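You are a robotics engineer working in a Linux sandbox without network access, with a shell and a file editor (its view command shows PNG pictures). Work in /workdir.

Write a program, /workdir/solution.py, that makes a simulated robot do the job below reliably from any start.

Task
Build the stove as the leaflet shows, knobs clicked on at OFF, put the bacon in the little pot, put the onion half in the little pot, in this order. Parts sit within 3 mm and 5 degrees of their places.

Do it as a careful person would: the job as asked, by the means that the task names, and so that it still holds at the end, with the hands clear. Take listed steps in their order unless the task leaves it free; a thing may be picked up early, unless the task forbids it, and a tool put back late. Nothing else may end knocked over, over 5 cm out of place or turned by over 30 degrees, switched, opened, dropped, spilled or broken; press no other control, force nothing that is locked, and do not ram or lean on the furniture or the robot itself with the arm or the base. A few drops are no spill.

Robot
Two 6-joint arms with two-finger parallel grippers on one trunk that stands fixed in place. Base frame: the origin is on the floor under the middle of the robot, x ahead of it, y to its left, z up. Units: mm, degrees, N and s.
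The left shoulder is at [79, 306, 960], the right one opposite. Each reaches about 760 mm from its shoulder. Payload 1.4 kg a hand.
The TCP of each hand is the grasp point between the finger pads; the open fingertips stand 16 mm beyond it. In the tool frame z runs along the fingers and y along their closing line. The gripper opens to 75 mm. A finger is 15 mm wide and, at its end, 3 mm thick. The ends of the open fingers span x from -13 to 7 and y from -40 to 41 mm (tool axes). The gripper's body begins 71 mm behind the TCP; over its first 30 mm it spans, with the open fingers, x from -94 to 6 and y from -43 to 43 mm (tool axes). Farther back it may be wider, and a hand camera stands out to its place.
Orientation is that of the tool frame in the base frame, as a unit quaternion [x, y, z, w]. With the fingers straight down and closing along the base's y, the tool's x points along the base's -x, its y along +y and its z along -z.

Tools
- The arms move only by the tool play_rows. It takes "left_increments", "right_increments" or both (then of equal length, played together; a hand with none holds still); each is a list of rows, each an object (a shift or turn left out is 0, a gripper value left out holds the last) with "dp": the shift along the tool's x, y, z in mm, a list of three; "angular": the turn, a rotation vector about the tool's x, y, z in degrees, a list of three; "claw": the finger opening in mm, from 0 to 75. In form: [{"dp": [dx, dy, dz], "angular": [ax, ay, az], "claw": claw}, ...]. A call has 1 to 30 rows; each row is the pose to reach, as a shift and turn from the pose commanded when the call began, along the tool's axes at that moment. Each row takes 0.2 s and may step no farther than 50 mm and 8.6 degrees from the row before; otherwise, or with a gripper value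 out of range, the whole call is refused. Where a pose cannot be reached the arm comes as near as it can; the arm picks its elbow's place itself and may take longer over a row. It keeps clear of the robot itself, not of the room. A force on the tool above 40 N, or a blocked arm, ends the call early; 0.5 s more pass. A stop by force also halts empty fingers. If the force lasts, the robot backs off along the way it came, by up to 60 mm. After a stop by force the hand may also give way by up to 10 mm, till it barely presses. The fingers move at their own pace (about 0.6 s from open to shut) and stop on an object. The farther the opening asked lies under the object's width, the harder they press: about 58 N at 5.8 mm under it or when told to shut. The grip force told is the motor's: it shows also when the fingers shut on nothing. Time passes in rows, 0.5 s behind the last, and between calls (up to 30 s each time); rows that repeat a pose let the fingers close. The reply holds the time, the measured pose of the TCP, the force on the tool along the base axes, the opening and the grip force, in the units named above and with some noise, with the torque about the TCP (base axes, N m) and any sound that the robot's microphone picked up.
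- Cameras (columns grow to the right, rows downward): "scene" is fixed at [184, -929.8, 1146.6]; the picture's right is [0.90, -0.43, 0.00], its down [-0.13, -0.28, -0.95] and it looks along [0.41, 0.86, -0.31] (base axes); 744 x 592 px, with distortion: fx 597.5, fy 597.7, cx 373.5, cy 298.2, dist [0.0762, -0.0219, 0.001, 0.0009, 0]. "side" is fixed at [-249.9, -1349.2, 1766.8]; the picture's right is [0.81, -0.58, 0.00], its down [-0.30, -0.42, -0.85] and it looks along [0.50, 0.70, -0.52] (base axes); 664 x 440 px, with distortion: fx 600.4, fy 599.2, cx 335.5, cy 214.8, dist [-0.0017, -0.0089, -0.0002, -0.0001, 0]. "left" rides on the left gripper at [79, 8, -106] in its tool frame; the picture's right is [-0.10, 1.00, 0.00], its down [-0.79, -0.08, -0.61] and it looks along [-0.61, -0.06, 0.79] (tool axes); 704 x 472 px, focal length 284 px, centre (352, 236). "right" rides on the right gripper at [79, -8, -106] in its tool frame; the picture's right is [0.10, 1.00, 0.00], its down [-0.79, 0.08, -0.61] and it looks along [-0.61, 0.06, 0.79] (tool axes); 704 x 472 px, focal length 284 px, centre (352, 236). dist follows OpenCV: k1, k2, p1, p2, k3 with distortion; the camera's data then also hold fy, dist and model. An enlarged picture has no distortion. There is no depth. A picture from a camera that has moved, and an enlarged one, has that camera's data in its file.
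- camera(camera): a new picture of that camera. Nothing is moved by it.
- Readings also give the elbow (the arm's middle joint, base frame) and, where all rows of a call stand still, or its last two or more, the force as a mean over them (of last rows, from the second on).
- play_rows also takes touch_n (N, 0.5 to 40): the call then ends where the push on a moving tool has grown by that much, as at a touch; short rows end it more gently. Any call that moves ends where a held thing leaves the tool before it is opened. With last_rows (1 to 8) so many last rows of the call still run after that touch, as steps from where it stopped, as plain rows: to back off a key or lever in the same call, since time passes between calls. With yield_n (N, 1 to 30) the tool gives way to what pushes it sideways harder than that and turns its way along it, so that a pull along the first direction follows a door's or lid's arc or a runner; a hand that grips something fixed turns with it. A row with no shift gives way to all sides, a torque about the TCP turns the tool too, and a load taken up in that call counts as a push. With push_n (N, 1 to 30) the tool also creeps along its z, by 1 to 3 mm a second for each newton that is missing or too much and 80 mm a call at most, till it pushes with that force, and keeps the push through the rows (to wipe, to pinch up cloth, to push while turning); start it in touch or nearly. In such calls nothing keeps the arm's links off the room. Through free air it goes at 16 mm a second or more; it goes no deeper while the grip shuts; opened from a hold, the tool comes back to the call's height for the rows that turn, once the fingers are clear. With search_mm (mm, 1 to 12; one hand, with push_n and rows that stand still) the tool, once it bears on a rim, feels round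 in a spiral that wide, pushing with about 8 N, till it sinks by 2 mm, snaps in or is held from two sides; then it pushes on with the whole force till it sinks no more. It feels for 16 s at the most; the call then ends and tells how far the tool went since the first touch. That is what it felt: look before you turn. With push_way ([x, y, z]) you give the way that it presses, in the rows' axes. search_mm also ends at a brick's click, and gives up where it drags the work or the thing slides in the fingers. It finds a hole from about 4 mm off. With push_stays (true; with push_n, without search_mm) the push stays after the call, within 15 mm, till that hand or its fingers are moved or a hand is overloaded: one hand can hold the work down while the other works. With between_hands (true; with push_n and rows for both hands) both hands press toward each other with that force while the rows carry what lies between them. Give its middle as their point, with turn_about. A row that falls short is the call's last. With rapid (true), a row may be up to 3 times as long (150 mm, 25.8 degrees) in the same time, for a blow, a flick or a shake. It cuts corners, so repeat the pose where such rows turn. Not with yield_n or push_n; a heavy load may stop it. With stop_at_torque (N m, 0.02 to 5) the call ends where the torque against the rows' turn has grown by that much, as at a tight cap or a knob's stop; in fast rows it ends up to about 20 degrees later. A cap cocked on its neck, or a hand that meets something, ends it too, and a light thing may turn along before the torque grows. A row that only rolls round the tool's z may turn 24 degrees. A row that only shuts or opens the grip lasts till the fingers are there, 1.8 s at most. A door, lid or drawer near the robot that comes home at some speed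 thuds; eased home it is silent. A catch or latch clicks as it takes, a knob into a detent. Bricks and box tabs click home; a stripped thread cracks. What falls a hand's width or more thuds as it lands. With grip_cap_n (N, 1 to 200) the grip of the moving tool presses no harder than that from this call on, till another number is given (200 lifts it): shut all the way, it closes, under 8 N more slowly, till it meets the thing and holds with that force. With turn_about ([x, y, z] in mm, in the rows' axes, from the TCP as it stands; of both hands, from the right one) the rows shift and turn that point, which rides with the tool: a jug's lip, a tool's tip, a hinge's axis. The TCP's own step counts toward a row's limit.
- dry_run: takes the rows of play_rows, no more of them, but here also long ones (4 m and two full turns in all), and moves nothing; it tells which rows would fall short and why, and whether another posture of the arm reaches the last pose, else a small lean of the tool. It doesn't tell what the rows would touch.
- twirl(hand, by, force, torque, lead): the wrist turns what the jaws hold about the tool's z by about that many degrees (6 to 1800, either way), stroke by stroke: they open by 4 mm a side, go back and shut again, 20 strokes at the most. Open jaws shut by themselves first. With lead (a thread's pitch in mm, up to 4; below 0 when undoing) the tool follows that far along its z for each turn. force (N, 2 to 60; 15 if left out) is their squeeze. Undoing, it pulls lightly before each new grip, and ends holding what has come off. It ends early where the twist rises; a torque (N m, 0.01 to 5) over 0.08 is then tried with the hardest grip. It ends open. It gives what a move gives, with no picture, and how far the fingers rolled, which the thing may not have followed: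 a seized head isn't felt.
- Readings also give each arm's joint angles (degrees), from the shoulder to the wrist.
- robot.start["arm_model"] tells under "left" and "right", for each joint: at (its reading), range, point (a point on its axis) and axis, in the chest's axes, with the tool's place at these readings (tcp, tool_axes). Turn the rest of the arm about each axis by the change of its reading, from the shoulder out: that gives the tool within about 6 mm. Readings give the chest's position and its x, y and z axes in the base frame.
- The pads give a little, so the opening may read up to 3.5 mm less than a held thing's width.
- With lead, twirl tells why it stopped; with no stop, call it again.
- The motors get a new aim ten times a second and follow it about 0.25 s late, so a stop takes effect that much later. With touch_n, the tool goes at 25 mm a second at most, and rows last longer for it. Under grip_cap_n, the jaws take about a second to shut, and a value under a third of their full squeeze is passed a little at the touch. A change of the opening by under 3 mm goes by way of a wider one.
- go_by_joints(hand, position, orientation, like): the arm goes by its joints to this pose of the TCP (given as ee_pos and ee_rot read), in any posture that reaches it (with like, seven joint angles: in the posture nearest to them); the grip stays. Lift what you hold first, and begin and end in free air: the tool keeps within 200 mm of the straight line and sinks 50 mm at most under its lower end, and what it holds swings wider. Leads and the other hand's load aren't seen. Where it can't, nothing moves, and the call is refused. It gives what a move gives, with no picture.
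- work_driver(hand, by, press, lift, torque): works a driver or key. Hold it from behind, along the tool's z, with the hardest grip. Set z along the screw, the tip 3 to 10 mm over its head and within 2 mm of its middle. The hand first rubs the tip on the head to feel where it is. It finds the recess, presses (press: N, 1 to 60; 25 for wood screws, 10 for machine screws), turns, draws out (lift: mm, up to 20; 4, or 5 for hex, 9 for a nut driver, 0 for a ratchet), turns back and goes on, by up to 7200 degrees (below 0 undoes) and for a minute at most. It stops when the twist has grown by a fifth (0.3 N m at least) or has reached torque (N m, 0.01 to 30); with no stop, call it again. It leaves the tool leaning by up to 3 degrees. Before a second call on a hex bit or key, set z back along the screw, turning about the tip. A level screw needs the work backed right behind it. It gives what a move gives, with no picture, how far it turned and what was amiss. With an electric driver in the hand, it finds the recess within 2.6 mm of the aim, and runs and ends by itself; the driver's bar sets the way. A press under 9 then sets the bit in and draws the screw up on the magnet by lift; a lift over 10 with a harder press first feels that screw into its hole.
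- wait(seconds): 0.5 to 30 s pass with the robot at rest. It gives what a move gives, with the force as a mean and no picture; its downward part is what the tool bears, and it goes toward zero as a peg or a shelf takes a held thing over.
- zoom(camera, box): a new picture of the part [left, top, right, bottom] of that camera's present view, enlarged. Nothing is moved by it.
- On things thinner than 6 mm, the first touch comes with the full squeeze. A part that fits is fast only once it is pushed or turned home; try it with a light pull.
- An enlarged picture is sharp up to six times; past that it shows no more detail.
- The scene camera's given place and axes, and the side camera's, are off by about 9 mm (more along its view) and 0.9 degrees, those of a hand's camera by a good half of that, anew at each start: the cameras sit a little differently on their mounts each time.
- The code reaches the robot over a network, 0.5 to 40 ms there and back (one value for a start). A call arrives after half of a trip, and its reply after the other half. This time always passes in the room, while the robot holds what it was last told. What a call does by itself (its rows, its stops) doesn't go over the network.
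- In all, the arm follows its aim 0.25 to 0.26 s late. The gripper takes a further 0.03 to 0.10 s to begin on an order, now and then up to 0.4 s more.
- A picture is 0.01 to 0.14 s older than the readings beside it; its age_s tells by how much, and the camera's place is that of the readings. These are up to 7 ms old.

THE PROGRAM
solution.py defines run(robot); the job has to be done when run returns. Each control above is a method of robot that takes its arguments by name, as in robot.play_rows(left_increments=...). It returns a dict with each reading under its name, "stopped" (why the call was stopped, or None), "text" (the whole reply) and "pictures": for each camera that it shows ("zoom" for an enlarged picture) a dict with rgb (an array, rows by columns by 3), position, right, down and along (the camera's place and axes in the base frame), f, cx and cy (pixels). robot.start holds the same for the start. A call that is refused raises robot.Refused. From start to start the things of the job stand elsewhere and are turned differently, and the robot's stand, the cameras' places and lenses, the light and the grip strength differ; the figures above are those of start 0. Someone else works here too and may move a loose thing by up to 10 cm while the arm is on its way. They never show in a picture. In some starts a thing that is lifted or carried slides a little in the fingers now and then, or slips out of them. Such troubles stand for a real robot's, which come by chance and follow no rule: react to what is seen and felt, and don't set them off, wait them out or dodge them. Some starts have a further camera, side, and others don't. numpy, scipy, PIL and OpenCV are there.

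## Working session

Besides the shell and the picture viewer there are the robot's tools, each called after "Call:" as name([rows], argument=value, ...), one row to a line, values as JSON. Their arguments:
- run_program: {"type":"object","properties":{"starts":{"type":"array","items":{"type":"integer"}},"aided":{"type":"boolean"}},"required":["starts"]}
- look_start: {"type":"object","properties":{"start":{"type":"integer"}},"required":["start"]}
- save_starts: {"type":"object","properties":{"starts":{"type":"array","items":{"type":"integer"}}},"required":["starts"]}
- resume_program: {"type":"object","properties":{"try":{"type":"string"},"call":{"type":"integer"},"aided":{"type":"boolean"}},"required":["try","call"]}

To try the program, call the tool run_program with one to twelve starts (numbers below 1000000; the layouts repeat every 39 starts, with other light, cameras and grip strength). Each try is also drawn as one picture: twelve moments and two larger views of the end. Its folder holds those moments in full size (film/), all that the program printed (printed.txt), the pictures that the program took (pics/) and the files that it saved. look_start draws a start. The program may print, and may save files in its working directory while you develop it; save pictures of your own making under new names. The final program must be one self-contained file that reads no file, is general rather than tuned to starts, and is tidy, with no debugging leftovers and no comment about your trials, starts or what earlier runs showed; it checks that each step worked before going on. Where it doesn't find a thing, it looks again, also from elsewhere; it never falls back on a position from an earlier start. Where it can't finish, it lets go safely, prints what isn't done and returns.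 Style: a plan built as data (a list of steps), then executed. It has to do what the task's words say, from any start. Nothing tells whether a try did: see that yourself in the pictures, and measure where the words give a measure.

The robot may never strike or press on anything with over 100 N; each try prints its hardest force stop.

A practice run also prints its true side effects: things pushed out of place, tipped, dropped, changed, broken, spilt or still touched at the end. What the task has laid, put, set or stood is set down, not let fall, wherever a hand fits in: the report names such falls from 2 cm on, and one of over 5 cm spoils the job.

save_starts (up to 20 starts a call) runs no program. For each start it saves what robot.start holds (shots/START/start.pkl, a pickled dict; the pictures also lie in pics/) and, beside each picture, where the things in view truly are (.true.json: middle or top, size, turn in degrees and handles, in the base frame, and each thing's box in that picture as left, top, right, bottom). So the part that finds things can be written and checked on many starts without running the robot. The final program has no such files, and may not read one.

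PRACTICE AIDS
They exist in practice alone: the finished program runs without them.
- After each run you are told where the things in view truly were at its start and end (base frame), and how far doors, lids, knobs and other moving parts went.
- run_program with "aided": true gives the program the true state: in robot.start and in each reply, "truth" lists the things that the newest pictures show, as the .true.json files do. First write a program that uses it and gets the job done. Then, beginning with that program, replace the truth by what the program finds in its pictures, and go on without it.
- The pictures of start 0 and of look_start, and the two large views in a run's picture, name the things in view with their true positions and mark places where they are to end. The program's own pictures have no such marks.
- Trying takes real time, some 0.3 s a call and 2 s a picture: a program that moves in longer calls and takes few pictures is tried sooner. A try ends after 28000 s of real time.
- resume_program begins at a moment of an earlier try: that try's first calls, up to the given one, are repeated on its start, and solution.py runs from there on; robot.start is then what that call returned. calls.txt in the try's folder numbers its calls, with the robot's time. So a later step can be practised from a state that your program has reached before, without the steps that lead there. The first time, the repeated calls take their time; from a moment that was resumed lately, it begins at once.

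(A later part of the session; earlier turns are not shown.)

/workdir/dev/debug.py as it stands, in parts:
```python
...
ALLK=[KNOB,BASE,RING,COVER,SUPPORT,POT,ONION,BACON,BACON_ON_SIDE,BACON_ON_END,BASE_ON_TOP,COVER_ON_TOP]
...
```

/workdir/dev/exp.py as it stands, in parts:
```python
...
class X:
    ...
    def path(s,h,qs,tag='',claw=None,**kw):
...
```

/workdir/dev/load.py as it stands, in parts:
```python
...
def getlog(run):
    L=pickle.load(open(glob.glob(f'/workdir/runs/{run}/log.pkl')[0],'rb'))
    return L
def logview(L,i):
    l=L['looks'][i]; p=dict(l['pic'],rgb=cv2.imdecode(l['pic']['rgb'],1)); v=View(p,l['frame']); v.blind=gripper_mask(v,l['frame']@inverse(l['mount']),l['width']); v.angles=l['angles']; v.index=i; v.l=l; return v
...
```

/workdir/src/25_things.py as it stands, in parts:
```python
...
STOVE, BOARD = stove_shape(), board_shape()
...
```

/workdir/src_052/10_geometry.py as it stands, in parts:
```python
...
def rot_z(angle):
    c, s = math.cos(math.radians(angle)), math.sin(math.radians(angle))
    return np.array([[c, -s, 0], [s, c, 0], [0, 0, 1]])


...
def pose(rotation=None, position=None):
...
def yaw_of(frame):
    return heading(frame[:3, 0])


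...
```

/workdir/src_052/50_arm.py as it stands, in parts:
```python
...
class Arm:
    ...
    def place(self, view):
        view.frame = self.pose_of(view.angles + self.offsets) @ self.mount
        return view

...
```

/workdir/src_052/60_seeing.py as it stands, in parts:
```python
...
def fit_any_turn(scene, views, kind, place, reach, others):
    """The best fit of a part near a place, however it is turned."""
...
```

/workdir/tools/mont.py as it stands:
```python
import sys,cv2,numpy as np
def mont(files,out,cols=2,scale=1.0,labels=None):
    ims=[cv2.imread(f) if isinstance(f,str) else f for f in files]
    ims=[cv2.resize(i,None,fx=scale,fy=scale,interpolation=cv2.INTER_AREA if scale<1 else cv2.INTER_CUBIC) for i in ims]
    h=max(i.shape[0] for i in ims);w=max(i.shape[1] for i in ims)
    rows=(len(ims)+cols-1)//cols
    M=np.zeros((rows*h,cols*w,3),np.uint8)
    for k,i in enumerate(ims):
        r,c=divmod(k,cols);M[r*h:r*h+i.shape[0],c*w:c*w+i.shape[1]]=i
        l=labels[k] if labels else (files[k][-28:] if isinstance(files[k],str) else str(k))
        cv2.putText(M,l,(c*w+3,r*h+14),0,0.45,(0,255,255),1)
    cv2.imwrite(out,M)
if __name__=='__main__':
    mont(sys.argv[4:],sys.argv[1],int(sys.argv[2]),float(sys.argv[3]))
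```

```bash
cd /workdir; export OMP_NUM_THREADS=1 OPENBLAS_NUM_THREADS=1; cat > dev/t_flip7.py <<'E'
exec(open('/workdir/dev/load.py').read())
import os
class Sc:
    def __init__(s,f): s.f=f
    def rests(s,kind,place,yaw): return [pose(s.f[:3,:3]@rot_z(yaw-yaw_of(s.f)),(*place[:2],s.f[2,3]))]
runs=sorted(os.path.basename(p) for p in glob.glob('/workdir/runs/05[01]_*'))[int(sys.argv[1])::2]
for run in runs:
    L=getlog(run)
    for F in [F for F in L['fits'] if F['what']=='inspect' and 7<=F['kind']<=9][:2]:
        v=logview(L,F['i']); o=[(ALLK[i].shape if i<10 else STOVE,f) for i,f in F['others']]
        f=[fit_any_turn(Sc(F['frame']),[v],k,F['frame'][:3,3],25,o) for k in ALLK[7:10]]
        a=np.argmax([x.score for x in f]); b=np.argmax([(x.score-.25)*x.count for x in f])
        print(run,F['kind']-7,'%.2f'%F['score'],[('%.2f/%d'%(x.score,x.count)) for x in f],a,b,'' if a==b else 'DIFF',flush=True)
E
timeout 400 python dev/t_flip7.py 0 > /tmp/a.txt & timeout 400 python dev/t_flip7.py 1 > /tmp/b.txt; wait; cat /tmp/a.txt /tmp/b.txt
```

```text
050_start468 0 0.61 ['0.52/182', '0.47/195', '0.54/188'] 2 2 
050_start472 0 0.67 ['0.67/188', '0.27/186', '0.36/171'] 0 0 
050_start481 0 0.69 ['0.73/211', '0.52/218', '0.44/220'] 0 0 
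050_start481 0 0.72 ['0.73/208', '0.49/193', '0.45/199'] 0 0 
050_start491 0 0.74 ['0.87/164', '0.51/175', '0.38/153'] 0 0 
050_start494 0 0.68 ['0.68/156', '0.39/238', '0.36/236'] 0 0 
050_start497 0 0.67 ['0.66/201', '0.56/220', '0.59/221'] 0 0 
051_start507 0 0.71 ['0.71/203', '0.58/221', '0.52/223'] 0 0 
051_start507 0 0.70 ['0.74/182', '0.51/204', '0.56/189'] 0 0 
051_start516 0 0.65 ['0.67/178', '0.39/178', '0.39/176'] 0 0 
051_start519 0 0.75 ['0.75/198', '0.47/165', '0.39/156'] 0 0 
051_start519 0 0.71 ['0.73/187', '0.22/199', '0.36/167'] 0 0 
051_start522 0 0.76 ['0.77/204', '0.16/198', '0.49/217'] 0 0 
051_start534 0 0.66 ['0.66/184', '0.48/198', '0.36/224'] 0 0 
051_start541 0 0.75 ['0.79/208', '0.35/237', '0.50/225'] 0 0 
050_start469 0 0.71 ['0.73/197', '0.45/187', '0.39/191'] 0 0 
050_start469 0 0.65 ['0.62/184', '0.51/208', '0.45/198'] 0 0 
050_start474 0 0.78 ['0.77/232', '0.44/209', '0.54/234'] 0 0 
050_start474 0 0.67 ['0.68/152', '0.40/198', '0.36/230'] 0 0 
050_start482 0 0.64 ['0.64/196', '0.50/240', '0.49/219'] 0 0 
050_start492 0 0.70 ['0.70/200', '0.33/179', '0.60/221'] 0 0 
050_start495 0 0.66 ['0.66/198', '0.45/187', '0.39/239'] 0 0 
050_start504 0 0.67 ['0.67/173', '0.61/195', '0.36/199'] 0 0 
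051_start509 0 0.67 ['0.67/175', '0.36/187', '0.36/216'] 0 0 
051_start518 0 0.69 ['0.69/178', '0.39/205', '0.40/186'] 0 0 
051_start521 0 0.60 ['0.60/193', '0.50/202', '0.42/234'] 0 0 
051_start524 0 0.76 ['0.75/206', '0.41/235', '0.48/230'] 0 0 
051_start536 0 0.64 ['0.65/230', '0.63/195', '0.52/224'] 0 0 
051_start545 0 0.76 ['0.78/196', '0.37/180', '0.43/160'] 0 0 
```

```bash
cd /workdir; ls; wc -l src/*.py; cat src/25_things.py
```

```text
dev
final_036.py
final_042.py
final_052.py
pics
runs
shots
solution.py
src
src_032
src_034
src_035
src_038
src_039
src_042
src_047
src_048
src_050
src_051
src_052
start0
tools
view
    13 src/00_head.py
    99 src/10_geometry.py
   134 src/20_shapes_core.py
   184 src/25_things.py
   185 src/30_vision_core.py
    94 src/35_colours.py
    84 src/40_kinematics.py
    60 src/45_gripper.py
   336 src/50_arm.py
   152 src/55_scene.py
   178 src/60_seeing.py
   206 src/70_planning.py
   544 src/80_actions.py
    33 src/90_run.py
  2302 total
# ---------------------------------------------------------------- the things of the job

# What the hand has to keep clear of: a rounded rectangle (or only its wall), solid from its top downward.
Block = namedtuple("Block", "frame top half radius wall", defaults=((0.0, 0.0), 0.0, 0.0))

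# A way to hold a part: at which azimuths, how wide it is there, how high the fingertips stand on it, where the
# pads lie along and across the tool's azimuth, how much farther along it for each degree of tilt, at which tilts,
# and what it costs.
TILTS = (-45, -36, -27, -19, -10, 0, 8, 16, 22, 28, 33, 37, 41, 44, 47, 50, 53)
Way = namedtuple("Way", "azimuths width tips outward aside per_tilt tilts cost", defaults=(0.0, 0.0, 0.0, TILTS, 0.0))

# All tool poses round a part and their costs, by azimuth and variant, with each variant's width.
Holds = namedtuple("Holds", "poses costs widths")

# A kind of part. Its frame lies in the middle of its underside, and it looks the same after a turn by
# period (0 if round). Its weight and the squeeze that it bears are in N. If it lies upside down, upright is the
# kind that it has to be turned into.
Kind = namedtuple("Kind", "name shape blocks radius height period weight squeeze holds colours upright",
                  defaults=(None,))

HOME = np.eye(4)
AZIMUTHS, ALL_ROUND = range(0, 360, 5), range(0, 360, 10)
STOVE_HEIGHT, STOVE_HALF = 52.0, (165.0, 105.0)
BURNERS, STEMS = ((-82.0, 28.0), (82.0, 28.0)), ((-45.0, -76.0), (45.0, -76.0))
BOARD_HALF, BOARD_HEIGHT, BOARD_WALL = (160.0, 130.0), 9.0, (10.0, 39.0)
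POT_FLOOR, POT_FLOOR_RADIUS = 4.0, 55.8
FIRM, GENTLE = 200, 14


def holds(*ways):
    poses, costs, widths = [], [], []
    for way in ways:
        for tilt, (rank, tip) in itertools.product(way.tilts, enumerate(way.tips)):
            axes = pointing(0, tilt)
            height = tip + 5.5 * math.cos(math.radians(tilt)) + 6.0 * abs(math.sin(math.radians(tilt)))
            tool = pose(axes, [way.outward + way.per_tilt * tilt, way.aside, height] - 10.5 * axes[:, 2])
            poses.append([pose(rot_z(azimuth)) @ tool for azimuth in AZIMUTHS])
            cost = way.cost + 2.0 * rank + ((tilt - 10) / 22) ** 2
            costs.append(np.where(np.isin(AZIMUTHS, way.azimuths), cost, np.inf))
            widths.append(way.width)
    return Holds(np.swapaxes(poses, 0, 1), np.transpose(costs), np.array(widths))


def circle(radius, height, count=12):
    angles = (np.arange(count) + 0.5) * 2 * math.pi / count
    return np.c_[radius * np.cos(angles), radius * np.sin(angles), np.full(count, height)]


def rectangle(x, y, height):
    """Points along the sides of a rectangle of these half lengths."""
    marks = np.linspace(-0.85, 0.85, 5)
    return np.array([(a * x, b * y, height) for k in marks for end in (-1, 1) for a, b in ((k, end), (end, k))])


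def stove_shape():
    shape = Shape(5).box((-165, 165), (-104.8, 104.8), (-45, 0), radius=4, crease=0, foot=False)
    for x, y in BURNERS:
        shape.lathe([(0, 0, -1), (54.9, 0, 0.5), (54.9, 3.6, 0.3), (53.1, 4.9, 0), (0, 4.9, -1)], (x, y, 0), 3)
        shape.lathe([(0, 4.9, -1), (9.9, 4.9, 0), (9.9, 17, 0.5), (7.2, 19.2, 1), (0, 19.2, -1)], (x, y, 0), 1.5)
    for x, y in STEMS:
        shape.lathe([(0, 0, -1), (7.9, 0, 1), (7.9, 3, 1), (2.9, 3, -1), (2.9, 14.9, 0), (2, 16, 0), (0, 16, -1)],
                    (x, y, 0), 1.5)
    return shape


def board_shape():
    (x, y), (thickness, height) = BOARD_HALF, BOARD_WALL
    return Shape(6).box((-x, x), (-y, y), (0, BOARD_HEIGHT)).box((x - thickness, x), (-y, y), (0, height), foot=False)


def knob_kind():
    shape = Shape(1.5).lathe([(0, 0, -1), (15.9, 0, 1), (15.9, 13.3, 0.5), (14.6, 15.7, 0.5), (0, 15.7, -1)])
    shape.box((-4.1, 4.1), (-15.2, 15.2), (13.7, 26.6), radius=1.2, crease=0.2, foot=False)
    pointer = [(-1.5, 2, 26.6), (1.5, 2, 26.6), (1.5, 14.3, 26.6), (-1.5, 14.3, 26.6)]
    for i in range(4):
        shape.line(pointer[i - 1], pointer[i], UP, UP, crease=2, spacing=1)
    return Kind("knob", shape, [Block(HOME, 27, radius=16)], 16, 27, 360, 0.2, FIRM, holds(Way(ALL_ROUND, 32, (4, 7))),
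                [(circle(10, 13), "black brown"), (circle(27, 12), "not black")])


def base_kind():
    shape = Shape(2).lathe([(10.5, 0, -1), (29, 0, 0.5), (29, 11.15, 1), (16.35, 11.15, 0.7), (16.35, 16.1, 1),
                            (15, 18.2, 1), (10.5, 18.2, 1)])
    blocks = [Block(HOME, 11, radius=28.5), Block(HOME, 18, radius=16.2)]
    return Kind("alloy base", shape, blocks, 28.5, 18, 0, 0.6, FIRM, holds(Way(ALL_ROUND, 57, (3, 5))),
                [(circle(22, 11), "grey white"), (circle(39, 9), "not grey white")])


def ring_kind():
    shape = Shape(2).lathe([(17.3, 0, 0.5), (26.1, 0, 0.5), (26.1, 10.5, 0.5), (25.65, 11.25, 0.5), (18.15, 11.25, 1),
                            (17.3, 10.1, 1)])
    return Kind("brass ring", shape, [Block(HOME, 12, radius=25.5)], 25.5, 12, 0, 0.8, FIRM,
                holds(Way(ALL_ROUND, 51, (3, 5))), [(circle(21, 9), "brass"), (circle(36, 8), "not brass")])


def cover_kind():
    shape = Shape(2).lathe([(0, 0, -1), (15, 0, 0), (15, 5.1, -1), (27.8, 5.1, 1), (27.8, 12.5, 0.5), (0, 14, -1)])
    return Kind("black cover", shape, [Block(HOME, 14, radius=28)], 28, 14, 0, 1.0, FIRM,
                holds(Way(ALL_ROUND, 56, (3, 5))), [(circle(21, 12), "black grey"), (circle(39, 10), "not black grey")])


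def support_kind():
    shape, blocks = Shape(3).lathe([(56.6, 0, 0), (63.4, 0, 0), (63.4, 6.6, 0.2), (56.6, 6.6, 0.2)]), []
    diagonals = (45, 135, 225, 315)
    for angle in diagonals:
        upright = pose(rot_z(angle) @ rot_x(90))
        shape.prism([(56.9, 6.6), (62.9, 6.6), (62.9, 49.4), (56.9, 49.4)], -3.2, 3.2, upright, 0.5, 0)
        shape.prism([(31.3, 42.5), (57.9, 33.3), (57.9, 49.4), (31.3, 49.4)], -3.2, 3.2, upright, 0.5, 0)
        blocks.append(Block(pose(rot_z(angle)) @ shift(46.4), 50, (15.6, 3.2)))
    blocks.append(Block(HOME, 7, radius=59.1, wall=3.4))
    return Kind("pan support", shape, blocks, 62.5, 50, 90, 2.0, FIRM,
                holds(Way(diagonals, 6.4, (31,), outward=-53), Way(diagonals, 6.4, (31,), outward=50)),
                [(circle(59, 4, 24), "black brown"), (circle(74, 4), "not black"), (circle(42, 4), "not black")])


def pot_kind():
    """The pot is held by its wall: deep, except by a very flat hand, in which a deep hold lets it turn."""
    shape = Shape(2).lathe([(0, 0, -1), (53.2, 0, 0), (60, 12.6, 0), (60.2, 53.2, -1), (61.2, 53.7, 0), (61.2, 55.7, 0),
                            (60.2, 56.2, 0), (58.4, 55.2, 1.5), (56.7, 4, -1), (0, 4, -1)], spacing=4)
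    blocks = [Block(HOME, 58, radius=59, wall=4.5), Block(HOME, POT_FLOOR, radius=59)]
    for angle in (0, 180):
        shape.box((58.6, 77.8), (-17.5, 17.5), (42.6, 50.5), frame=pose(rot_z(angle)), radius=2, crease=0)
        blocks.append(Block(pose(rot_z(angle)) @ shift(69), 50.5, (9, 17.4)))
    off_handles = [azimuth for azimuth in AZIMUTHS if abs(wrap(azimuth, 180)) <= 50]
    deep = [Way(off_handles, 3.5, (29,), -8.2, aside, 0.39, TILTS[4:-3]) for aside in (-59.3, 59.3)]
    shallow = [Way(off_handles, 3.5, (39,), -3.6, aside, 0.17, TILTS[4:], 2.0) for aside in (-59.3, 59.3)]
    return Kind("little pot", shape, blocks, 61, 56, 180, 5.5, FIRM, holds(*deep, *shallow),
                [(circle(46, 54), "cream board grey"), (circle(59, 25, 24), "red")])


def bacon_kind(lying):
    """The piece of bacon, lying as this rotation turns it."""
    x, y, height = np.abs(lying @ [38, 30, 27])
    shape = Shape(1.5)
    for layer in ((-13.2, 0.0), (0.0, 7.3), (7.3, 13.2)):
        shape.box((-18.6, 18.6), (-14.7, 14.7), layer, frame=pose(lying, UP * height / 2), radius=1.0, crease=0.4)
    tips = (height / 2 - 5, height - 11)
    return Kind("bacon", shape, [Block(HOME, height, (x / 2, y / 2))], math.hypot(x, y) / 2, height,
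                180 if lying[2, 2] > 0.5 else 360, 0.3, GENTLE, holds(Way((0, 180), y, tips), Way((90, 270), x, tips)),
                [(circle(10, 22), "brown red black grey"), (circle(36, 14), "not brown red black grey")])


def onion_kind():
    dome = [(22 * math.cos(a), 4.5 + 23.7 * math.sin(a), 0) for a in np.radians(range(0, 90, 12))]
    shape = Shape(2).lathe([(0, 0, -1), (21, 0, 1), *dome, (3.5, 28.2, 1), (0, 28.2, -1)])
    return Kind("onion half", shape, [Block(HOME, 28, radius=22)], 22, 28, 0, 0.3, GENTLE,
                holds(Way(ALL_ROUND, 44, (2.5, 4.5))),
                [(circle(13, 15), "white cream grey"), (circle(33, 12), "not white cream grey")])


def upside_down(kind, profile):
    """The kind of a round part that has fallen on its top, and then has this profile."""
    blocks = [Block(HOME, kind.height, radius=kind.radius)]
    return kind._replace(shape=Shape(2).lathe(profile), blocks=blocks, upright=kind)


STOVE, BOARD = stove_shape(), board_shape()
STOVE_BLOCKS = [Block(HOME, 0, STOVE_HALF)] + [
    Block(shift(*at), top, radius=radius)
    for places, tiers in ((BURNERS, ((55, 5), (10, 19))), (STEMS, ((8, 3), (4, 16))))
    for at in places for radius, top in tiers]
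STOVE_COLOURS = [(rectangle(150, 92, 0), "white grey"), (rectangle(200, 140, 0), "not white")] + [
    (circle(38, 5, 6) + [*at, 0], "not board table") for at in BURNERS]
BOARD_BLOCKS = [Block(HOME, BOARD_HEIGHT, BOARD_HALF),
                Block(shift(BOARD_HALF[0] - BOARD_WALL[0] / 2), BOARD_WALL[1], (BOARD_WALL[0] / 2, BOARD_HALF[1]))]
BOARD_OUTLINE = np.array([(1, 1, 1), (-1, 1, 1), (-1, -1, 1), (1, -1, 1)]) * (*BOARD_HALF, BOARD_HEIGHT)
KNOB, BASE, RING, COVER, SUPPORT, POT, ONION = (
    make() for make in (knob_kind, base_kind, ring_kind, cover_kind, support_kind, pot_kind, onion_kind))
BACON, BACON_ON_SIDE, BACON_ON_END = (bacon_kind(lying) for lying in (np.eye(3), rot_x(90), rot_y(90)))
BASE_ON_TOP = upside_down(BASE, [(10.5, 0, -1), (16.35, 0, 0), (16.35, 7, -1), (29, 7, 0.5), (29, 18.2, 1),
                                 (10.5, 18.2, 1)])
COVER_ON_TOP = upside_down(COVER, [(0, 0, -1), (27.8, 1.5, 0.5), (27.8, 8.9, 1), (15, 8.9, 0.5), (15, 14, 1),
                                   (0, 14, -1)])
FOOD = (BACON.name, ONION.name)

# The parts on the table, each with its ways of lying and its number, the easiest to tell first.
PARTS = (((POT,), 1), ((RING,), 2), ((SUPPORT,), 2), ((BASE,), 2), ((COVER,), 2), ((KNOB,), 2), ((ONION,), 1),
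         ((BACON, BACON_ON_SIDE, BACON_ON_END), 1))


def ways_of_lying(kind):
    return next(kinds for kinds, _ in PARTS if kinds[0].name == kind.name)
```

```bash
cd /workdir; cat src/80_actions.py
```

```text
# ---------------------------------------------------------------- doing the work

# Stances of a hand: azimuth (outward) and distance from its shoulder, height, tilt and twist.
PARKED = (35, 250, 1000, 0, 0)
LOOKOUTS = ((12, 225, 1000, -8, 0), (12, 380, 1020, 3, 0), (-35, 400, 1020, 5, 0), (-35, 235, 1000, -8, 0))
MORE_LOOKOUTS = ((28, 300, 990, -5, -25), (-10, 310, 960, -5, 0), (-55, 330, 980, 0, 20))
FAST, STEADY, SLOW = 45, 18, 7
TRIES = 12

# Blur makes a part look smaller, and so farther away: by this share of its distance for each mm that a pixel spans.
SEEMING_DEPTH = 0.0055

# The pot is measured mostly by its rim, which looks so many mm nearer and higher than it is. Of an error in its
# height, this share lies along the line of sight.
POT_SEEMS_NEARER, POT_SEEMS_HIGHER, POT_DEPTH_SHARE = 0.5, 1.05, 0.72

# The wrist gives way as a part touches down: tilts of the hand, and how far (mm) the part ends ahead of its aim.
OVERSHOOT, POT_OVERSHOOT = ((25, 50), (0.0, 1.1)), ((20, 35, 44, 52), (0.5, 1.4, 0.9, -0.6))

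# Where a part is aimed, outward and sideways of its place, each time that it has not found its guide.
PROBES = ((0, 0, 0), (0, 0, 0), (-1.6, 0, 0), (1.8, 0, 0), (0, 1.8, 0), (0, -1.8, 0), (-3.0, 0, 0))


class Builder:
    """Looks at the table and moves the parts, one arm at a time."""

    def __init__(self, robot):
        self.calibration = Calibration()
        self.arms = [Arm(robot, hand, self.calibration) for hand in SIDES]
        self.scene = Scene(self.calibration)
        self.working, self.aim, self.last_seen, self.stove_lost = self.arms[0], None, None, False
        self.ruled_out, self.given_up, self.begun, self.troubled = [], [], None, False

    # -- moving

    def travel(self, arm, goal, **options):
        """Lift the hand, take it over whatever stands in its way, and bring it down to a pose."""
        self.use(arm)
        start, points, routes = arm.tool, hand_points(OPEN), []
        if arm.held:
            underside = np.vstack([circle(arm.held.kind.radius, 0, 24), circle(arm.held.kind.radius / 2, 0)])
            points = np.vstack([points, np.c_[carry(arm.grip, underside), np.zeros(len(underside))]])
        blocks = self.scene.blocks(arm.held)
        for height in max(start[2, 3] + 15, goal[2, 3]) + np.arange(0, 200, 15):
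            up, down = arm.straight(start, 0, height - start[2, 3]), arm.straight(goal, height - goal[2, 3], 0)
            across = np.array([arm.pose_of(joints) for joints in np.linspace(up[-1], down[0], 30)])
            crowded = ((25 - gaps(blocks, across, points, enough=25.0).min(1)) ** 2).sum()
            routes.append((crowded + height / 3, up, down))
            if crowded < 5:
                break
        _, up, down = min(routes, key=lambda route: route[0])
        arm.trim = np.zeros(6)
        arm.glide((up[1:], STEADY), (down[:1], FAST), (down[1:], STEADY), **options)

    def stand(self, arm, azimuth, distance, height, *more):
        """Take the open hand to a stance, or as much higher as it takes to keep clear."""
        if not self.scene.boards:
            self.use(arm)
            return arm.glide(([arm.stance(azimuth, distance, height, *more)], FAST), rest=2)
        tools = np.array([arm.pose_of(arm.stance(azimuth, distance, height + up, *more)) for up in range(0, 106, 15)])
        free = gaps(self.scene.blocks(), tools, hand_points(OPEN), enough=20.0).min(0)
        return self.travel(arm, tools[np.argmax(free)], rest=2, claw=OPEN)

    def use(self, arm):
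        """Make room for this arm by parking the other one."""
        if self.working is not arm:
            self.stand(self.working, *PARKED)
        self.working = arm

    # -- looking

    def look_round(self, arm, stances):
        views = []
        for stance in stances:
            self.stand(arm, *stance)
            views.append(arm.look())
        return views

    def look_down(self, arm, point, height, short=15, tilt=5, twist=0, size=None):
        """A view from a hand at that height above a point, and short of it."""
        way = (point - shoulder(arm.side))[:2]
        azimuth, distance = arm.side * heading(way) - twist / 5, max(length(way) - short, 235)
        self.stand(arm, azimuth, distance, point[2] + height, tilt, twist, point)
        return arm.look(point, size)

    def sight_stove(self, view):
        """Correct the calibration by the stove as the view shows it; give the fit."""
        fit = fit_stove(self.scene, view)
        debug_note("   stove", fit.score, fit.count, difference(fit.frame, self.scene.stove))  #DBG
        if fit.score > GOOD_FIT:
            self.calibration.absorb(view, fit)
        return fit

    def track_stove(self, view):
        """Sight the stove while at work on it. If it is in plain view but does not fit, it has been moved."""
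        fit = self.sight_stove(view)
        if fit.count > 250 and fit.score < NO_FIT:
            self.stove_lost = True
            raise Trouble("the stove is not where it was")

    def regain_stove(self):
        """Look for the stove round its last place."""
        self.calibration.put_stove(self.scene.stove)
        self.calibrate(self.working, [])
        if self.calibration.covariance[0, 0] > 50 ** 2:
            self.use(next(arm for arm in self.arms if arm is not self.working))
            raise Trouble("the stove does not show")
        self.stove_lost = False

    def discover_stove(self, arm):
        """Look round for the stove, wherever it stands; give the views."""
        views, found = [], []
        for stances in (LOOKOUTS, MORE_LOOKOUTS):
            views += self.look_round(arm, stances)
            found += [(find_stove(view), view) for view in views[len(found):]]
            fit, view = max(found, key=lambda pair: (pair[0].score - 0.3) * pair[0].count)
            if fit.score > GOOD_FIT and fit.count > 300:
                self.calibration.put_stove(fit.frame)
                self.calibration.absorb(view, fit)
                return views
        raise Trouble(f"the {arm.hand} camera does not show the stove")

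    def calibrate(self, arm, views):
        """Look at the stove from three sides, and take in the other views of it as well; give all views."""
        close = []
        for how in ((190, 60, 10, 0), (140, 70, 10, 35), (140, 120, 25, -35)):
            close.append(self.look_down(arm, self.scene.stove[:3, 3], *how))
            self.sight_stove(close[-1])
        for view in views:
            self.calibration.moved(arm.side, math.inf)
            self.sight_stove(arm.place(view))
        return views + close

    def survey(self):
        """Find the stove, the boards and the parts."""
        for arm in self.arms:
            arm.anchor(arm.stance(*PARKED))
        self.scene.loose = []
        left, right = self.arms
        views = self.calibrate(left, self.discover_stove(left))
        views += self.calibrate(right, self.look_round(right, LOOKOUTS))
        boards = []
        for arm in self.arms:
            fit = find_board(self.scene, [view.arm.place(view) for view in views], arm.side)
            if fit.score < POOR_FIT:
                views += self.look_round(arm, MORE_LOOKOUTS)
                fit = find_board(self.scene, views, arm.side)
            boards.append(fit.frame)
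            debug_note("board", fit.score, fit.frame[:3, 3] - self.scene.stove[:3, 3])  #DBG
        self.scene.boards = boards
        self.take_stock(views)
        self.search(MORE_LOOKOUTS)
        debug_note("survey", self.calibration.state[:4], [(t.kind.name, t.frame[:3, 3]) for t in self.scene.loose])  #DBG
        return True

    def examine(self, kinds, place):
        """Go and look whether a part of these kinds lies at a place; give the score and the part."""
        arm = min(self.arms, key=lambda arm: length(place - shoulder(arm.side)) - 60 * (arm is self.working))
        view = self.look_down(arm, place, 115, size=2 * kinds[0].radius + 80)
        score, thing = identify(self.scene, [view], kinds, place, closely=True)
        debug_fit("examine", view, thing.kind, Fit(thing.frame, score, 0, None), pose(None, place), [])  #DBG
        return score * (length((thing.frame[:3, 3] - place)[:2]) < 32), thing

    def take_stock(self, views):
        """Search the views for all parts whose places are not known, and look closely at what is in doubt."""
        def times_in(records, thing):
            return sum(name == thing.kind.name and length(there - thing.frame[:3, 3]) < 25 for name, there in records)

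        def worth(candidate):
            match, score, thing = candidate
            return match + 2 * score - 0.45 * times_in(self.given_up, thing) - 9 * times_in(self.ruled_out, thing)

        scene = self.scene
        for kinds, _ in PARTS:
            name = kinds[0].name
            for candidate in sorted(find_parts(scene, views, kinds) if scene.lacking(name) else (), key=worth)[::-1]:
                match, score, thing = candidate
                place = thing.frame[:3, 3]
                if not scene.lacking(name) or scene.taken(thing.kind, thing.frame) or worth(candidate) < 0.8:
                    continue
                if score < (GOOD_FIT if match > 0.7 else GOOD_FIT + 0.1):
                    score, thing = self.examine(kinds, place)
                if score > GOOD_FIT and not scene.taken(thing.kind, thing.frame):
                    scene.loose.append(thing)
                else:
                    self.ruled_out.append((name, place))

    def search(self, *rounds):
        """While parts are lacking, look for them: where one was last seen, then from the rounds of stances."""
        place, self.last_seen = self.last_seen, None
        if place is not None and self.scene.lacking():
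            self.take_stock([self.look_down(self.working, place, 190, short) for short in (70, -30)])
        for stances, arm in itertools.product(rounds, sorted(self.arms, key=lambda arm: arm is not self.working)):
            if self.scene.lacking():
                self.take_stock(self.look_round(arm, stances))
        self.ruled_out = []

    def forget(self, thing):
        """Count a part as lacking, to be looked for round its last place."""
        self.scene.loose.remove(thing)
        self.given_up.append((thing.kind.name, thing.frame[:3, 3]))
        self.last_seen, self.aim = self.scene.grounded(thing.frame[None, :2, 3])[0], None

    def inspect(self, arm, thing):
        """Measure a loose part from close by."""
        kind, scene, place = thing.kind, self.scene, thing.frame[:3, 3]
        view = arm.look(carry(thing.frame, UP * kind.height / 2), 2 * kind.radius + 60)
        others = [(STOVE, scene.stove), *scene.bodies(thing)]
        fit = fit_part(scene, [view], kind, [thing.frame, *scene.rests(kind, place, yaw_of(thing.frame))], 12, others)
        if fit.score < GOOD_FIT + 0.15:
            free = fit_near(view, kind, thing.frame, spread(4, 5), others, [thing.frame], 25)
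            turned = fit_any_turn(scene, [view], kind, place, 25, others)
            fit = fit_askew(view, kind, best_fit([fit, turned, free._replace(score=free.score - 0.06)]), others)
        for other in ways_of_lying(kind):
            if other is not thing.kind and fit.score < GOOD_FIT + 0.15:
                turned = fit_askew(view, other, fit_any_turn(scene, [view], other, place, 25, others), others)
                kind, fit = (other, turned) if turned.score > fit.score + 0.03 else (kind, fit)
        if kind is POT:
            fit = fit_handles([view], fit, others, thing.frame)
        debug_fit("inspect", view, kind, fit, thing.frame, others)  #DBG
        if fit.score < GOOD_FIT:
            self.forget(thing)
            raise Trouble(f"the {kind.name} is not where it was")
        thing.kind, thing.frame = kind, levelled(fit.frame) if lean_of(fit.frame) < 2 else fit.frame

    def measure_grip(self, view):
        """Find how the held part sits in the hand."""
        arm = view.arm
        fit = fit_in_hand(view, arm.held.kind, arm.tool, arm.grip)
        debug_fit("in hand", view, arm.held.kind, fit, arm.tool @ arm.grip, [], arm.tool)  #DBG
        if fit.score < GOOD_FIT:
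            raise Trouble(f"the {arm.held.kind.name} does not show in the hand as it was taken")
        arm.grip = inverse(arm.tool) @ fit.frame

    def measure_seat(self, view, thing, landing):
        """Measure a part that should sit at landing; give how far it is off, or None if it does not show there."""
        kind, scene = thing.kind, self.scene
        place, others = scene.stove @ landing, [(STOVE, scene.stove), *scene.bodies(thing)]
        tries = [place @ pose(rot_z(yaw)) for yaw in ((0, -8, 8) if kind.period else (0,))]
        fit = fit_near(view, kind, place, spread(2.5, (3, 3, 4)), others, tries, 15)
        if kind is POT:
            fit = fit_handles([view], fit, others)
        debug_fit("check", view, kind, fit, place, others, scene.stove)  #DBG
        if fit.score < GOOD_FIT:
            return None
        sight = fit.frame[:3, 3] - view.frame[:3, 3]
        error = sight * length(sight) / view.f * SEEMING_DEPTH
        if kind is POT:
            level, sunk = sight * [1, 1, 0], place[2, 3] + POT_SEEMS_HIGHER - fit.frame[2, 3]
            error = POT_DEPTH_SHARE * level * sunk / -sight[2] - POT_SEEMS_NEARER * unit(level)
        thing.frame = shift(*-error) @ fit.frame
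        off = difference(inverse(scene.stove) @ thing.frame, landing)
        return np.r_[off[:5], wrap(off[5], kind.period) if kind.period else 0.0]

    # -- handling

    def approach(self, things, step):
        """Bring a hand over the part that is easiest to take to its place, and plan its carry from a close look."""
        seen = None
        for inertia in (3, 3, 7, 12, 18):
            legs = [(leg_for(self.scene, self.arms, thing, step, inertia), thing) for thing in things]
            leg, thing = min(legs, key=lambda pair: pair[0].cost)
            debug_note(" leg", thing.kind.name, leg.arm.hand, leg.cost, "tilt", 180 - lean_of(leg.hold), "final", leg.final, leg.arm.joints_for(thing.frame @ leg.hold), leg.arm.joints_for(self.scene.stove @ leg.landing @ leg.hold))  #DBG
            if leg.cost > UNSAFE_COST:
                self.forget(thing)
                raise Trouble(f"the {thing.kind.name} cannot be carried to its place from where it seems to be")
            things, self.aim = [thing], thing.frame @ leg.hold
            hover = shift(z=HOVER) @ self.aim
            off = difference(hover, leg.arm.tool)
            if seen is leg.arm and length(off[:3]) < 25 and length(off[3:]) < 25:
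                return thing, leg
            roomy = gaps(ROBOT_BLOCKS, hover[None], hand_points(OPEN)).min() > 8
            self.travel(leg.arm, hover, claw=OPEN if roomy else leg.width + 2 * FINGER_GAP)
            self.inspect(leg.arm, thing)
            seen = leg.arm
        raise Trouble(f"no hold on the {thing.kind.name} was found")

    def take(self, thing, leg):
        """Bring the fingers down round a part and close them.

        A flat one is taken as deep as can be, as little of it meets the pads. A deep hold on the pot may be less exact.
        """
        arm, kind, tool = leg.arm, thing.kind, thing.frame @ leg.hold
        claw = opening(self.scene.blocks(thing), tool, leg.width)
        tool = shift(z=-1.0 if kind.height < 20 else 0.0) @ tool
        way = arm.straight(tool, 30, 0, way_in(tool))
        arm.glide((way[:1], STEADY), (way[1:], SLOW), claw=claw, grip_cap_n=FIRM)
        self.grasp(thing, leg, tool, 2.8 if kind is POT and leg.hold[2, 3] < POT.height - 6 else 1.4)

    def grasp(self, thing, leg, tool, leeway):
        """Bring the hand, which is about at that pose, within leeway (mm) of it, and close the fingers on a part."""
        arm, kind = leg.arm, thing.kind
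        for corrections in range(3):
            miss = difference(arm.tool, tool)
            debug_note("   take miss", miss)  #DBG
            if length(miss[:2]) < leeway + 0.4 and abs(miss[2] - 0.2) < leeway or miss[2] > 6 and corrections:
                break
            arm.correct(arm.aimed(np.zeros(3), tool[:3, 3]))
        miss = difference(arm.tool, tool)
        if max(length(miss[:2]), abs(miss[2])) > leeway + 3.4:
            raise Trouble(f"the fingers did not get round the {kind.name}")
        arm.play([arm.order], claw=0, grip_cap_n=kind.squeeze)
        debug_note("   gripped", arm.width, leg.width, arm.reply[arm.hand + "_finger_force"], difference(arm.tool, tool))  #DBG
        if not 0.78 * leg.width < arm.width < leg.width + 4.5:
            raise Trouble(f"the fingers did not close on the {kind.name}")
        arm.held, arm.grip, arm.heard = thing, inverse(arm.tool) @ thing.frame, ""
        arm.grip[1, 3] = inverse(leg.hold)[1, 3]

    def lower(self, arm, landing, entry):
        """Line the held part up over its guide and let it down; give how far it stays off its landing."""
        aim, shoulder_only = max(entry - 2.5, 0), np.eye(6)[1]
        first = arm.nearly(shift(z=aim) @ landing @ inverse(arm.grip))
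        rise = shoulder_only / jacobian(arm.side, first, landing[:3, 3])[2, 1]
        arm.glide(([first + rise * (entry - aim + 7 if entry else 12)], SLOW))
        for _ in range(4):
            first = arm.aimed(arm.grip[:3, 3], landing[:3, 3] + aim * UP)
            debug_note("   line up", first - arm.joints)  #DBG
            if np.abs(first - arm.joints)[3:].max() < 0.2:
                break
            arm.correct(np.where(shoulder_only, arm.joints, first))
        first = np.where(shoulder_only, first, arm.joints)
        if not entry:
            arm.correct(first + 6 * rise)
        depths, near = ((aim + 2, aim + 6), 1.2) if entry else ((1, 4), 1.8)
        if arm.held.kind.name in FOOD:
            depths, near = ((aim - 3, aim + 1, aim + 5), 2.5) if entry else (depths, 5.0)
        misses = []
        for depth in depths:
            way = arm.straight(arm.pose_of(first), 0, -depth) if aim > 5 else [first, first - rise * depth]
            arm.glide((way[-1:] if misses else way, 0.6 * SLOW))
            misses.append(difference(arm.tool @ arm.grip, landing))
            debug_note("   lowered", misses[-1], arm.reply[arm.hand + "_wrist_force"])  #DBG
            if misses[-1][2] < near:
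                break
        return np.r_[misses[0][:2], misses[-1][2]]

    def press(self, arm):
        """Push the held knob down, harder and harder, till it clicks."""
        seated = arm.joints
        for push in (6, 9, 11):
            if "snap" not in arm.heard:
                arm.follow([seated], push=push)
                debug_note("   push", push, difference(arm.tool, arm.pose_of(seated)), arm.reply[arm.hand + "_wrist_force"])  #DBG
        if "snap" not in arm.heard:
            raise Trouble("the knob did not click")

    def target_of(self, leg):
        """The pose at which the held part is aimed, against its overshoot.

        The pot is also aimed against what it was off after the same hold before.
        """
        thing, landing = leg.arm.held, eased_landing(self.scene, leg)
        tool = landing @ inverse(leg.arm.grip)
        tilt, ahead = -math.degrees(math.asin(tool[2, 0])), unit((tool[:3, 2] - tool[:3, 0]) * [1, 1, 0])
        if thing.kind is not POT or not leg.final:
            return shift(*-ahead * np.interp(tilt, *OVERSHOOT)) @ landing
        before = [off for hand, off in thing.misses if length(difference(hand, tool)[3:]) < 14 and length(off) < 6]
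        return shift(*-ahead * np.interp(tilt, *POT_OVERSHOOT) - 0.6 * sum(before)) @ landing

    def set_down(self, leg):
        """Carry the held part to its landing and let it go there, at last where it has gone down farthest."""
        arm, scene, kind = leg.arm, self.scene, leg.arm.held.kind
        self.aim = scene.stove @ leg.landing @ leg.hold
        self.travel(arm, scene.stove @ leg.landing @ shift(z=leg.entry + 22) @ inverse(arm.grip))
        miss, outward = np.zeros(3), rot_z(heading(self.aim[:3, 3] - shoulder(arm.side)))
        tried = []
        for probe in (*PROBES[:None if leg.entry else 2], None):
            view = arm.look()
            self.measure_grip(view)
            self.track_stove(view)
            aside = outward @ (probe or min(tried)[1]) - 0.6 * miss * [1, 1, 0]
            miss = self.lower(arm, shift(*aside) @ self.target_of(leg), leg.entry)
            on_guide = miss[2] > max(3.0, leg.entry / 2) and leg.entry > 0
            off_centre = length((aside + miss)[:2]) > 1.3 and kind is POT and leg.final
            if miss[2] < 7 and not (probe and (on_guide or off_centre)):
                break
            tried.append((miss[2], probe))
            arm.glide((arm.straight(arm.tool, 0, leg.entry + 22 - miss[2]), STEADY))
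        else:
            raise Trouble(f"the {kind.name} does not go down on its place")
        if kind is KNOB and leg.final:
            self.press(arm)
        self.let_go(arm, leg.entry)

    def turn_over(self, leg):
        """Stand the held part on its edge, swing the hand round it, grip it anew and lay it down the right way up."""
        arm, thing, on_edge = leg.arm, leg.arm.held, self.scene.stove @ leg.landing
        self.aim = on_edge @ leg.hold
        self.travel(arm, shift(z=22) @ on_edge @ inverse(arm.grip))
        self.measure_grip(arm.look())
        self.lower(arm, on_edge, 0.0)
        self.loosen(arm)
        middle, axes = carry(thing.frame, UP * thing.kind.height / 2), arm.tool[:3, :3]
        swing = [pose(axes @ rot_y(-np.sign(axes[2, 0]) * angle), middle) @ shift(2, 0, -5) for angle in SWING]
        arm.glide(([arm.nearly(tool) for tool in swing], SLOW))
        self.grasp(thing, leg, swing[-1], 2.0)
        thing.kind, arm.grip = thing.kind.upright, arm.grip @ pose(rot_y(180), UP * thing.kind.height)
        thing.frame = touching(thing.kind, self.scene.grounded(middle[None, :2])[0], (swing[0] @ arm.grip)[:3, :3])
        arm.glide(([arm.nearly(shift(z=12) @ tool) for tool in swing[::-1]], STEADY))
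        self.lower(arm, thing.frame, 0.0)
        self.let_go(arm)

    def loosen(self, arm):
        """Relax the arm and open the fingers."""
        thing, arm.held, arm.trim = arm.held, None, np.zeros(6)
        arm.follow([arm.joints], rest=0)
        thing.frame, thing.let_go_by = arm.tool @ arm.grip, arm.tool
        arm.play([arm.order], claw=opening(self.scene.blocks(thing), arm.tool, arm.width + 1.5))

    def let_go(self, arm, entry=0.0):
        """Open the fingers and draw them back."""
        self.loosen(arm)
        arm.glide((arm.straight(arm.tool, 0, 20), SLOW), (arm.straight(arm.tool, 35, entry + HOVER), STEADY))

    def check(self, arm, thing, landing, leeway=None):
        """Look at a part on the stove, from up to three sides; if it sits as it should, count it as built in.

        At first only a very good seat will do, since the measuring has its errors too.
        """
        scene, kind, offs = self.scene, thing.kind, []
        leeway = leeway or min((1.4 if kind is POT else 2.2) + 0.25 * len(thing.misses), 2.7)
        for twist in (0, 35, -35):
            if twist or kind is POT:
                view = self.look_down(arm, (scene.stove @ landing)[:3, 3], 140, 40, 5, twist, 300)
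            else:
                view = arm.look()
            self.track_stove(view)
            if (off := self.measure_seat(view, thing, landing)) is not None:
                offs.append(off)
                off = np.mean(offs[-2:], 0)
                aside = max(length(off[:2]), abs(off[5]) / 1.6)
                misfit = max(aside / leeway, abs(off[2]) / 2.7, length(off[3:5]) / 3.5)
                if kind is KNOB or misfit < (0.7 if len(offs) == 1 and twist >= 0 else 1):
                    return scene.build_in(thing, nudged(landing, off * [1, 1, 0, 0, 0, 1]))
                if len(offs) > 1 and misfit > 1.5:
                    break
        thing.misses.append((thing.let_go_by, (thing.frame - scene.stove @ landing)[:3, 3] * [1, 1, 0]))
        raise Trouble(f"the {kind.name} does not sit right")

    def check_food(self, arm, thing, landing):
        """Look into the pot for a piece of food. If it does not show there, it may show nowhere else either."""
        scene, kinds = self.scene, ways_of_lying(thing.kind)
        for twist in (0, 35, -35):
            view = self.look_down(arm, (scene.stove @ landing)[:3, 3], 140, 0, 5, twist, 300)
            self.sight_stove(view)
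            place = scene.grounded((scene.stove @ landing)[None, :2, 3])[0]
            score, seen = identify(scene, [view], kinds, place, itself=thing)
            if score < GOOD_FIT:
                score, seen = identify(scene, [view], kinds, place, closely=True, itself=thing)
            debug_fit("check", view, seen.kind, Fit(seen.frame, score, 0, None), scene.stove @ landing, [])  #DBG
            if score > POOR_FIT and length((seen.frame - scene.stove @ scene.pot.frame)[:2, 3]) < POT_FLOOR_RADIUS:
                thing.kind = seen.kind
                return scene.build_in(thing, inverse(scene.stove) @ seen.frame)
        self.forget(thing)
        self.search(LOOKOUTS)
        if not scene.lacking(thing.kind.name):
            raise Trouble(f"the {thing.kind.name} lies outside the pot")
        return scene.built.append(Thing(thing.kind, landing))

    def check_again(self, step):
        """Look whether the part of an earlier step still sits right; if not, it counts as loose again."""
        thing = next(thing for thing in self.scene.built if thing.kind.name == step.name)
        seats = [step.seat @ pose(rot_z(yaw)) for yaw in range(0, 360, thing.kind.period)]
        landing = min(seats, key=lambda seat: length(difference(seat, thing.frame)))
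        self.scene.built.remove(thing)
        self.scene.loose.append(Thing(thing.kind, self.scene.stove @ thing.frame))
        self.check(self.working, self.scene.loose[-1], landing, 2.9)

    def put_back(self, arm):
        """Set the held part down where it was taken."""
        arm.glide((arm.straight(arm.tool, 0, 15), SLOW))
        self.travel(arm, shift(z=25) @ arm.held.frame @ inverse(arm.grip))
        self.lower(arm, arm.held.frame, 0.0)
        self.let_go(arm)

    def recover(self):
        """After trouble: put back what the hand still holds, draw the hand back and give it a fresh order."""
        arm = self.working
        if self.aim is not None:
            arm.shunned.append(self.aim)
        self.aim, arm.trim = None, np.zeros(6)
        for _ in range(3):
            try:
                if arm.held and arm.width >= 2:
                    self.put_back(arm)
            except Trouble as trouble:
                print(trouble)
        if arm.held:
            arm.held.frame = arm.tool @ arm.grip
            self.forget(arm.held)
        arm.held, arm.trim = None, np.zeros(6)
        arm.play([arm.order], claw=min(arm.width + 10, OPEN))
        arm.glide((arm.straight(arm.tool, 0, 45), STEADY))
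        arm.anchor(arm.motors)

    def persist(self, action, *arguments):
        """Repeat an action till it tells whether it has worked, and recover from each trouble on the way."""
        for _ in range(TRIES):
            try:
                if self.troubled:
                    self.recover()
                    self.troubled = False
                if (outcome := action(*arguments)) is not None:
                    return outcome
            except Trouble as trouble:
                print(trouble)
                debug_note("TROUBLE", trouble)  #DBG
                self.troubled = True
        return False

    def work_on(self, step):
        """Take a step of the plan one carry further; tell whether it is done, or None while it goes on."""
        scene = self.scene
        debug_note("STEP", step.words, time.time() - DBG["t0"])  #DBG
        if step.again and any(thing.kind.name == step.name for thing in scene.built):
            self.check_again(step)
            return True
        if self.stove_lost:
            self.regain_stove()
        if self.last_seen is not None or not any(loose.kind.name == step.name for loose in scene.loose):
            self.search(LOOKOUTS, MORE_LOOKOUTS)
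        things = [loose for loose in scene.loose if loose.kind.name == step.name]
        if not things:
            return False
        begun = [loose for loose in things if loose is self.begun or loose.frame[2, 3] > scene.table + 40]
        thing, leg = self.approach(begun or things, step)
        self.begun = thing
        self.take(thing, leg)
        turning = leg.final and thing.kind.upright
        (self.turn_over if turning else self.set_down)(leg)
        if leg.final and not turning:
            self.aim = None
            leg.arm.play([leg.arm.order], claw=OPEN)
            (self.check_food if step.seat is None else self.check)(leg.arm, thing, leg.landing)
            return True
        thing.frame = pose(rot_z(yaw_of(thing.frame)), scene.grounded(thing.frame[None, :2, 3])[0])
        return None

    def retire(self):
        """Park the working arm."""
        self.use(None)
        return True
```

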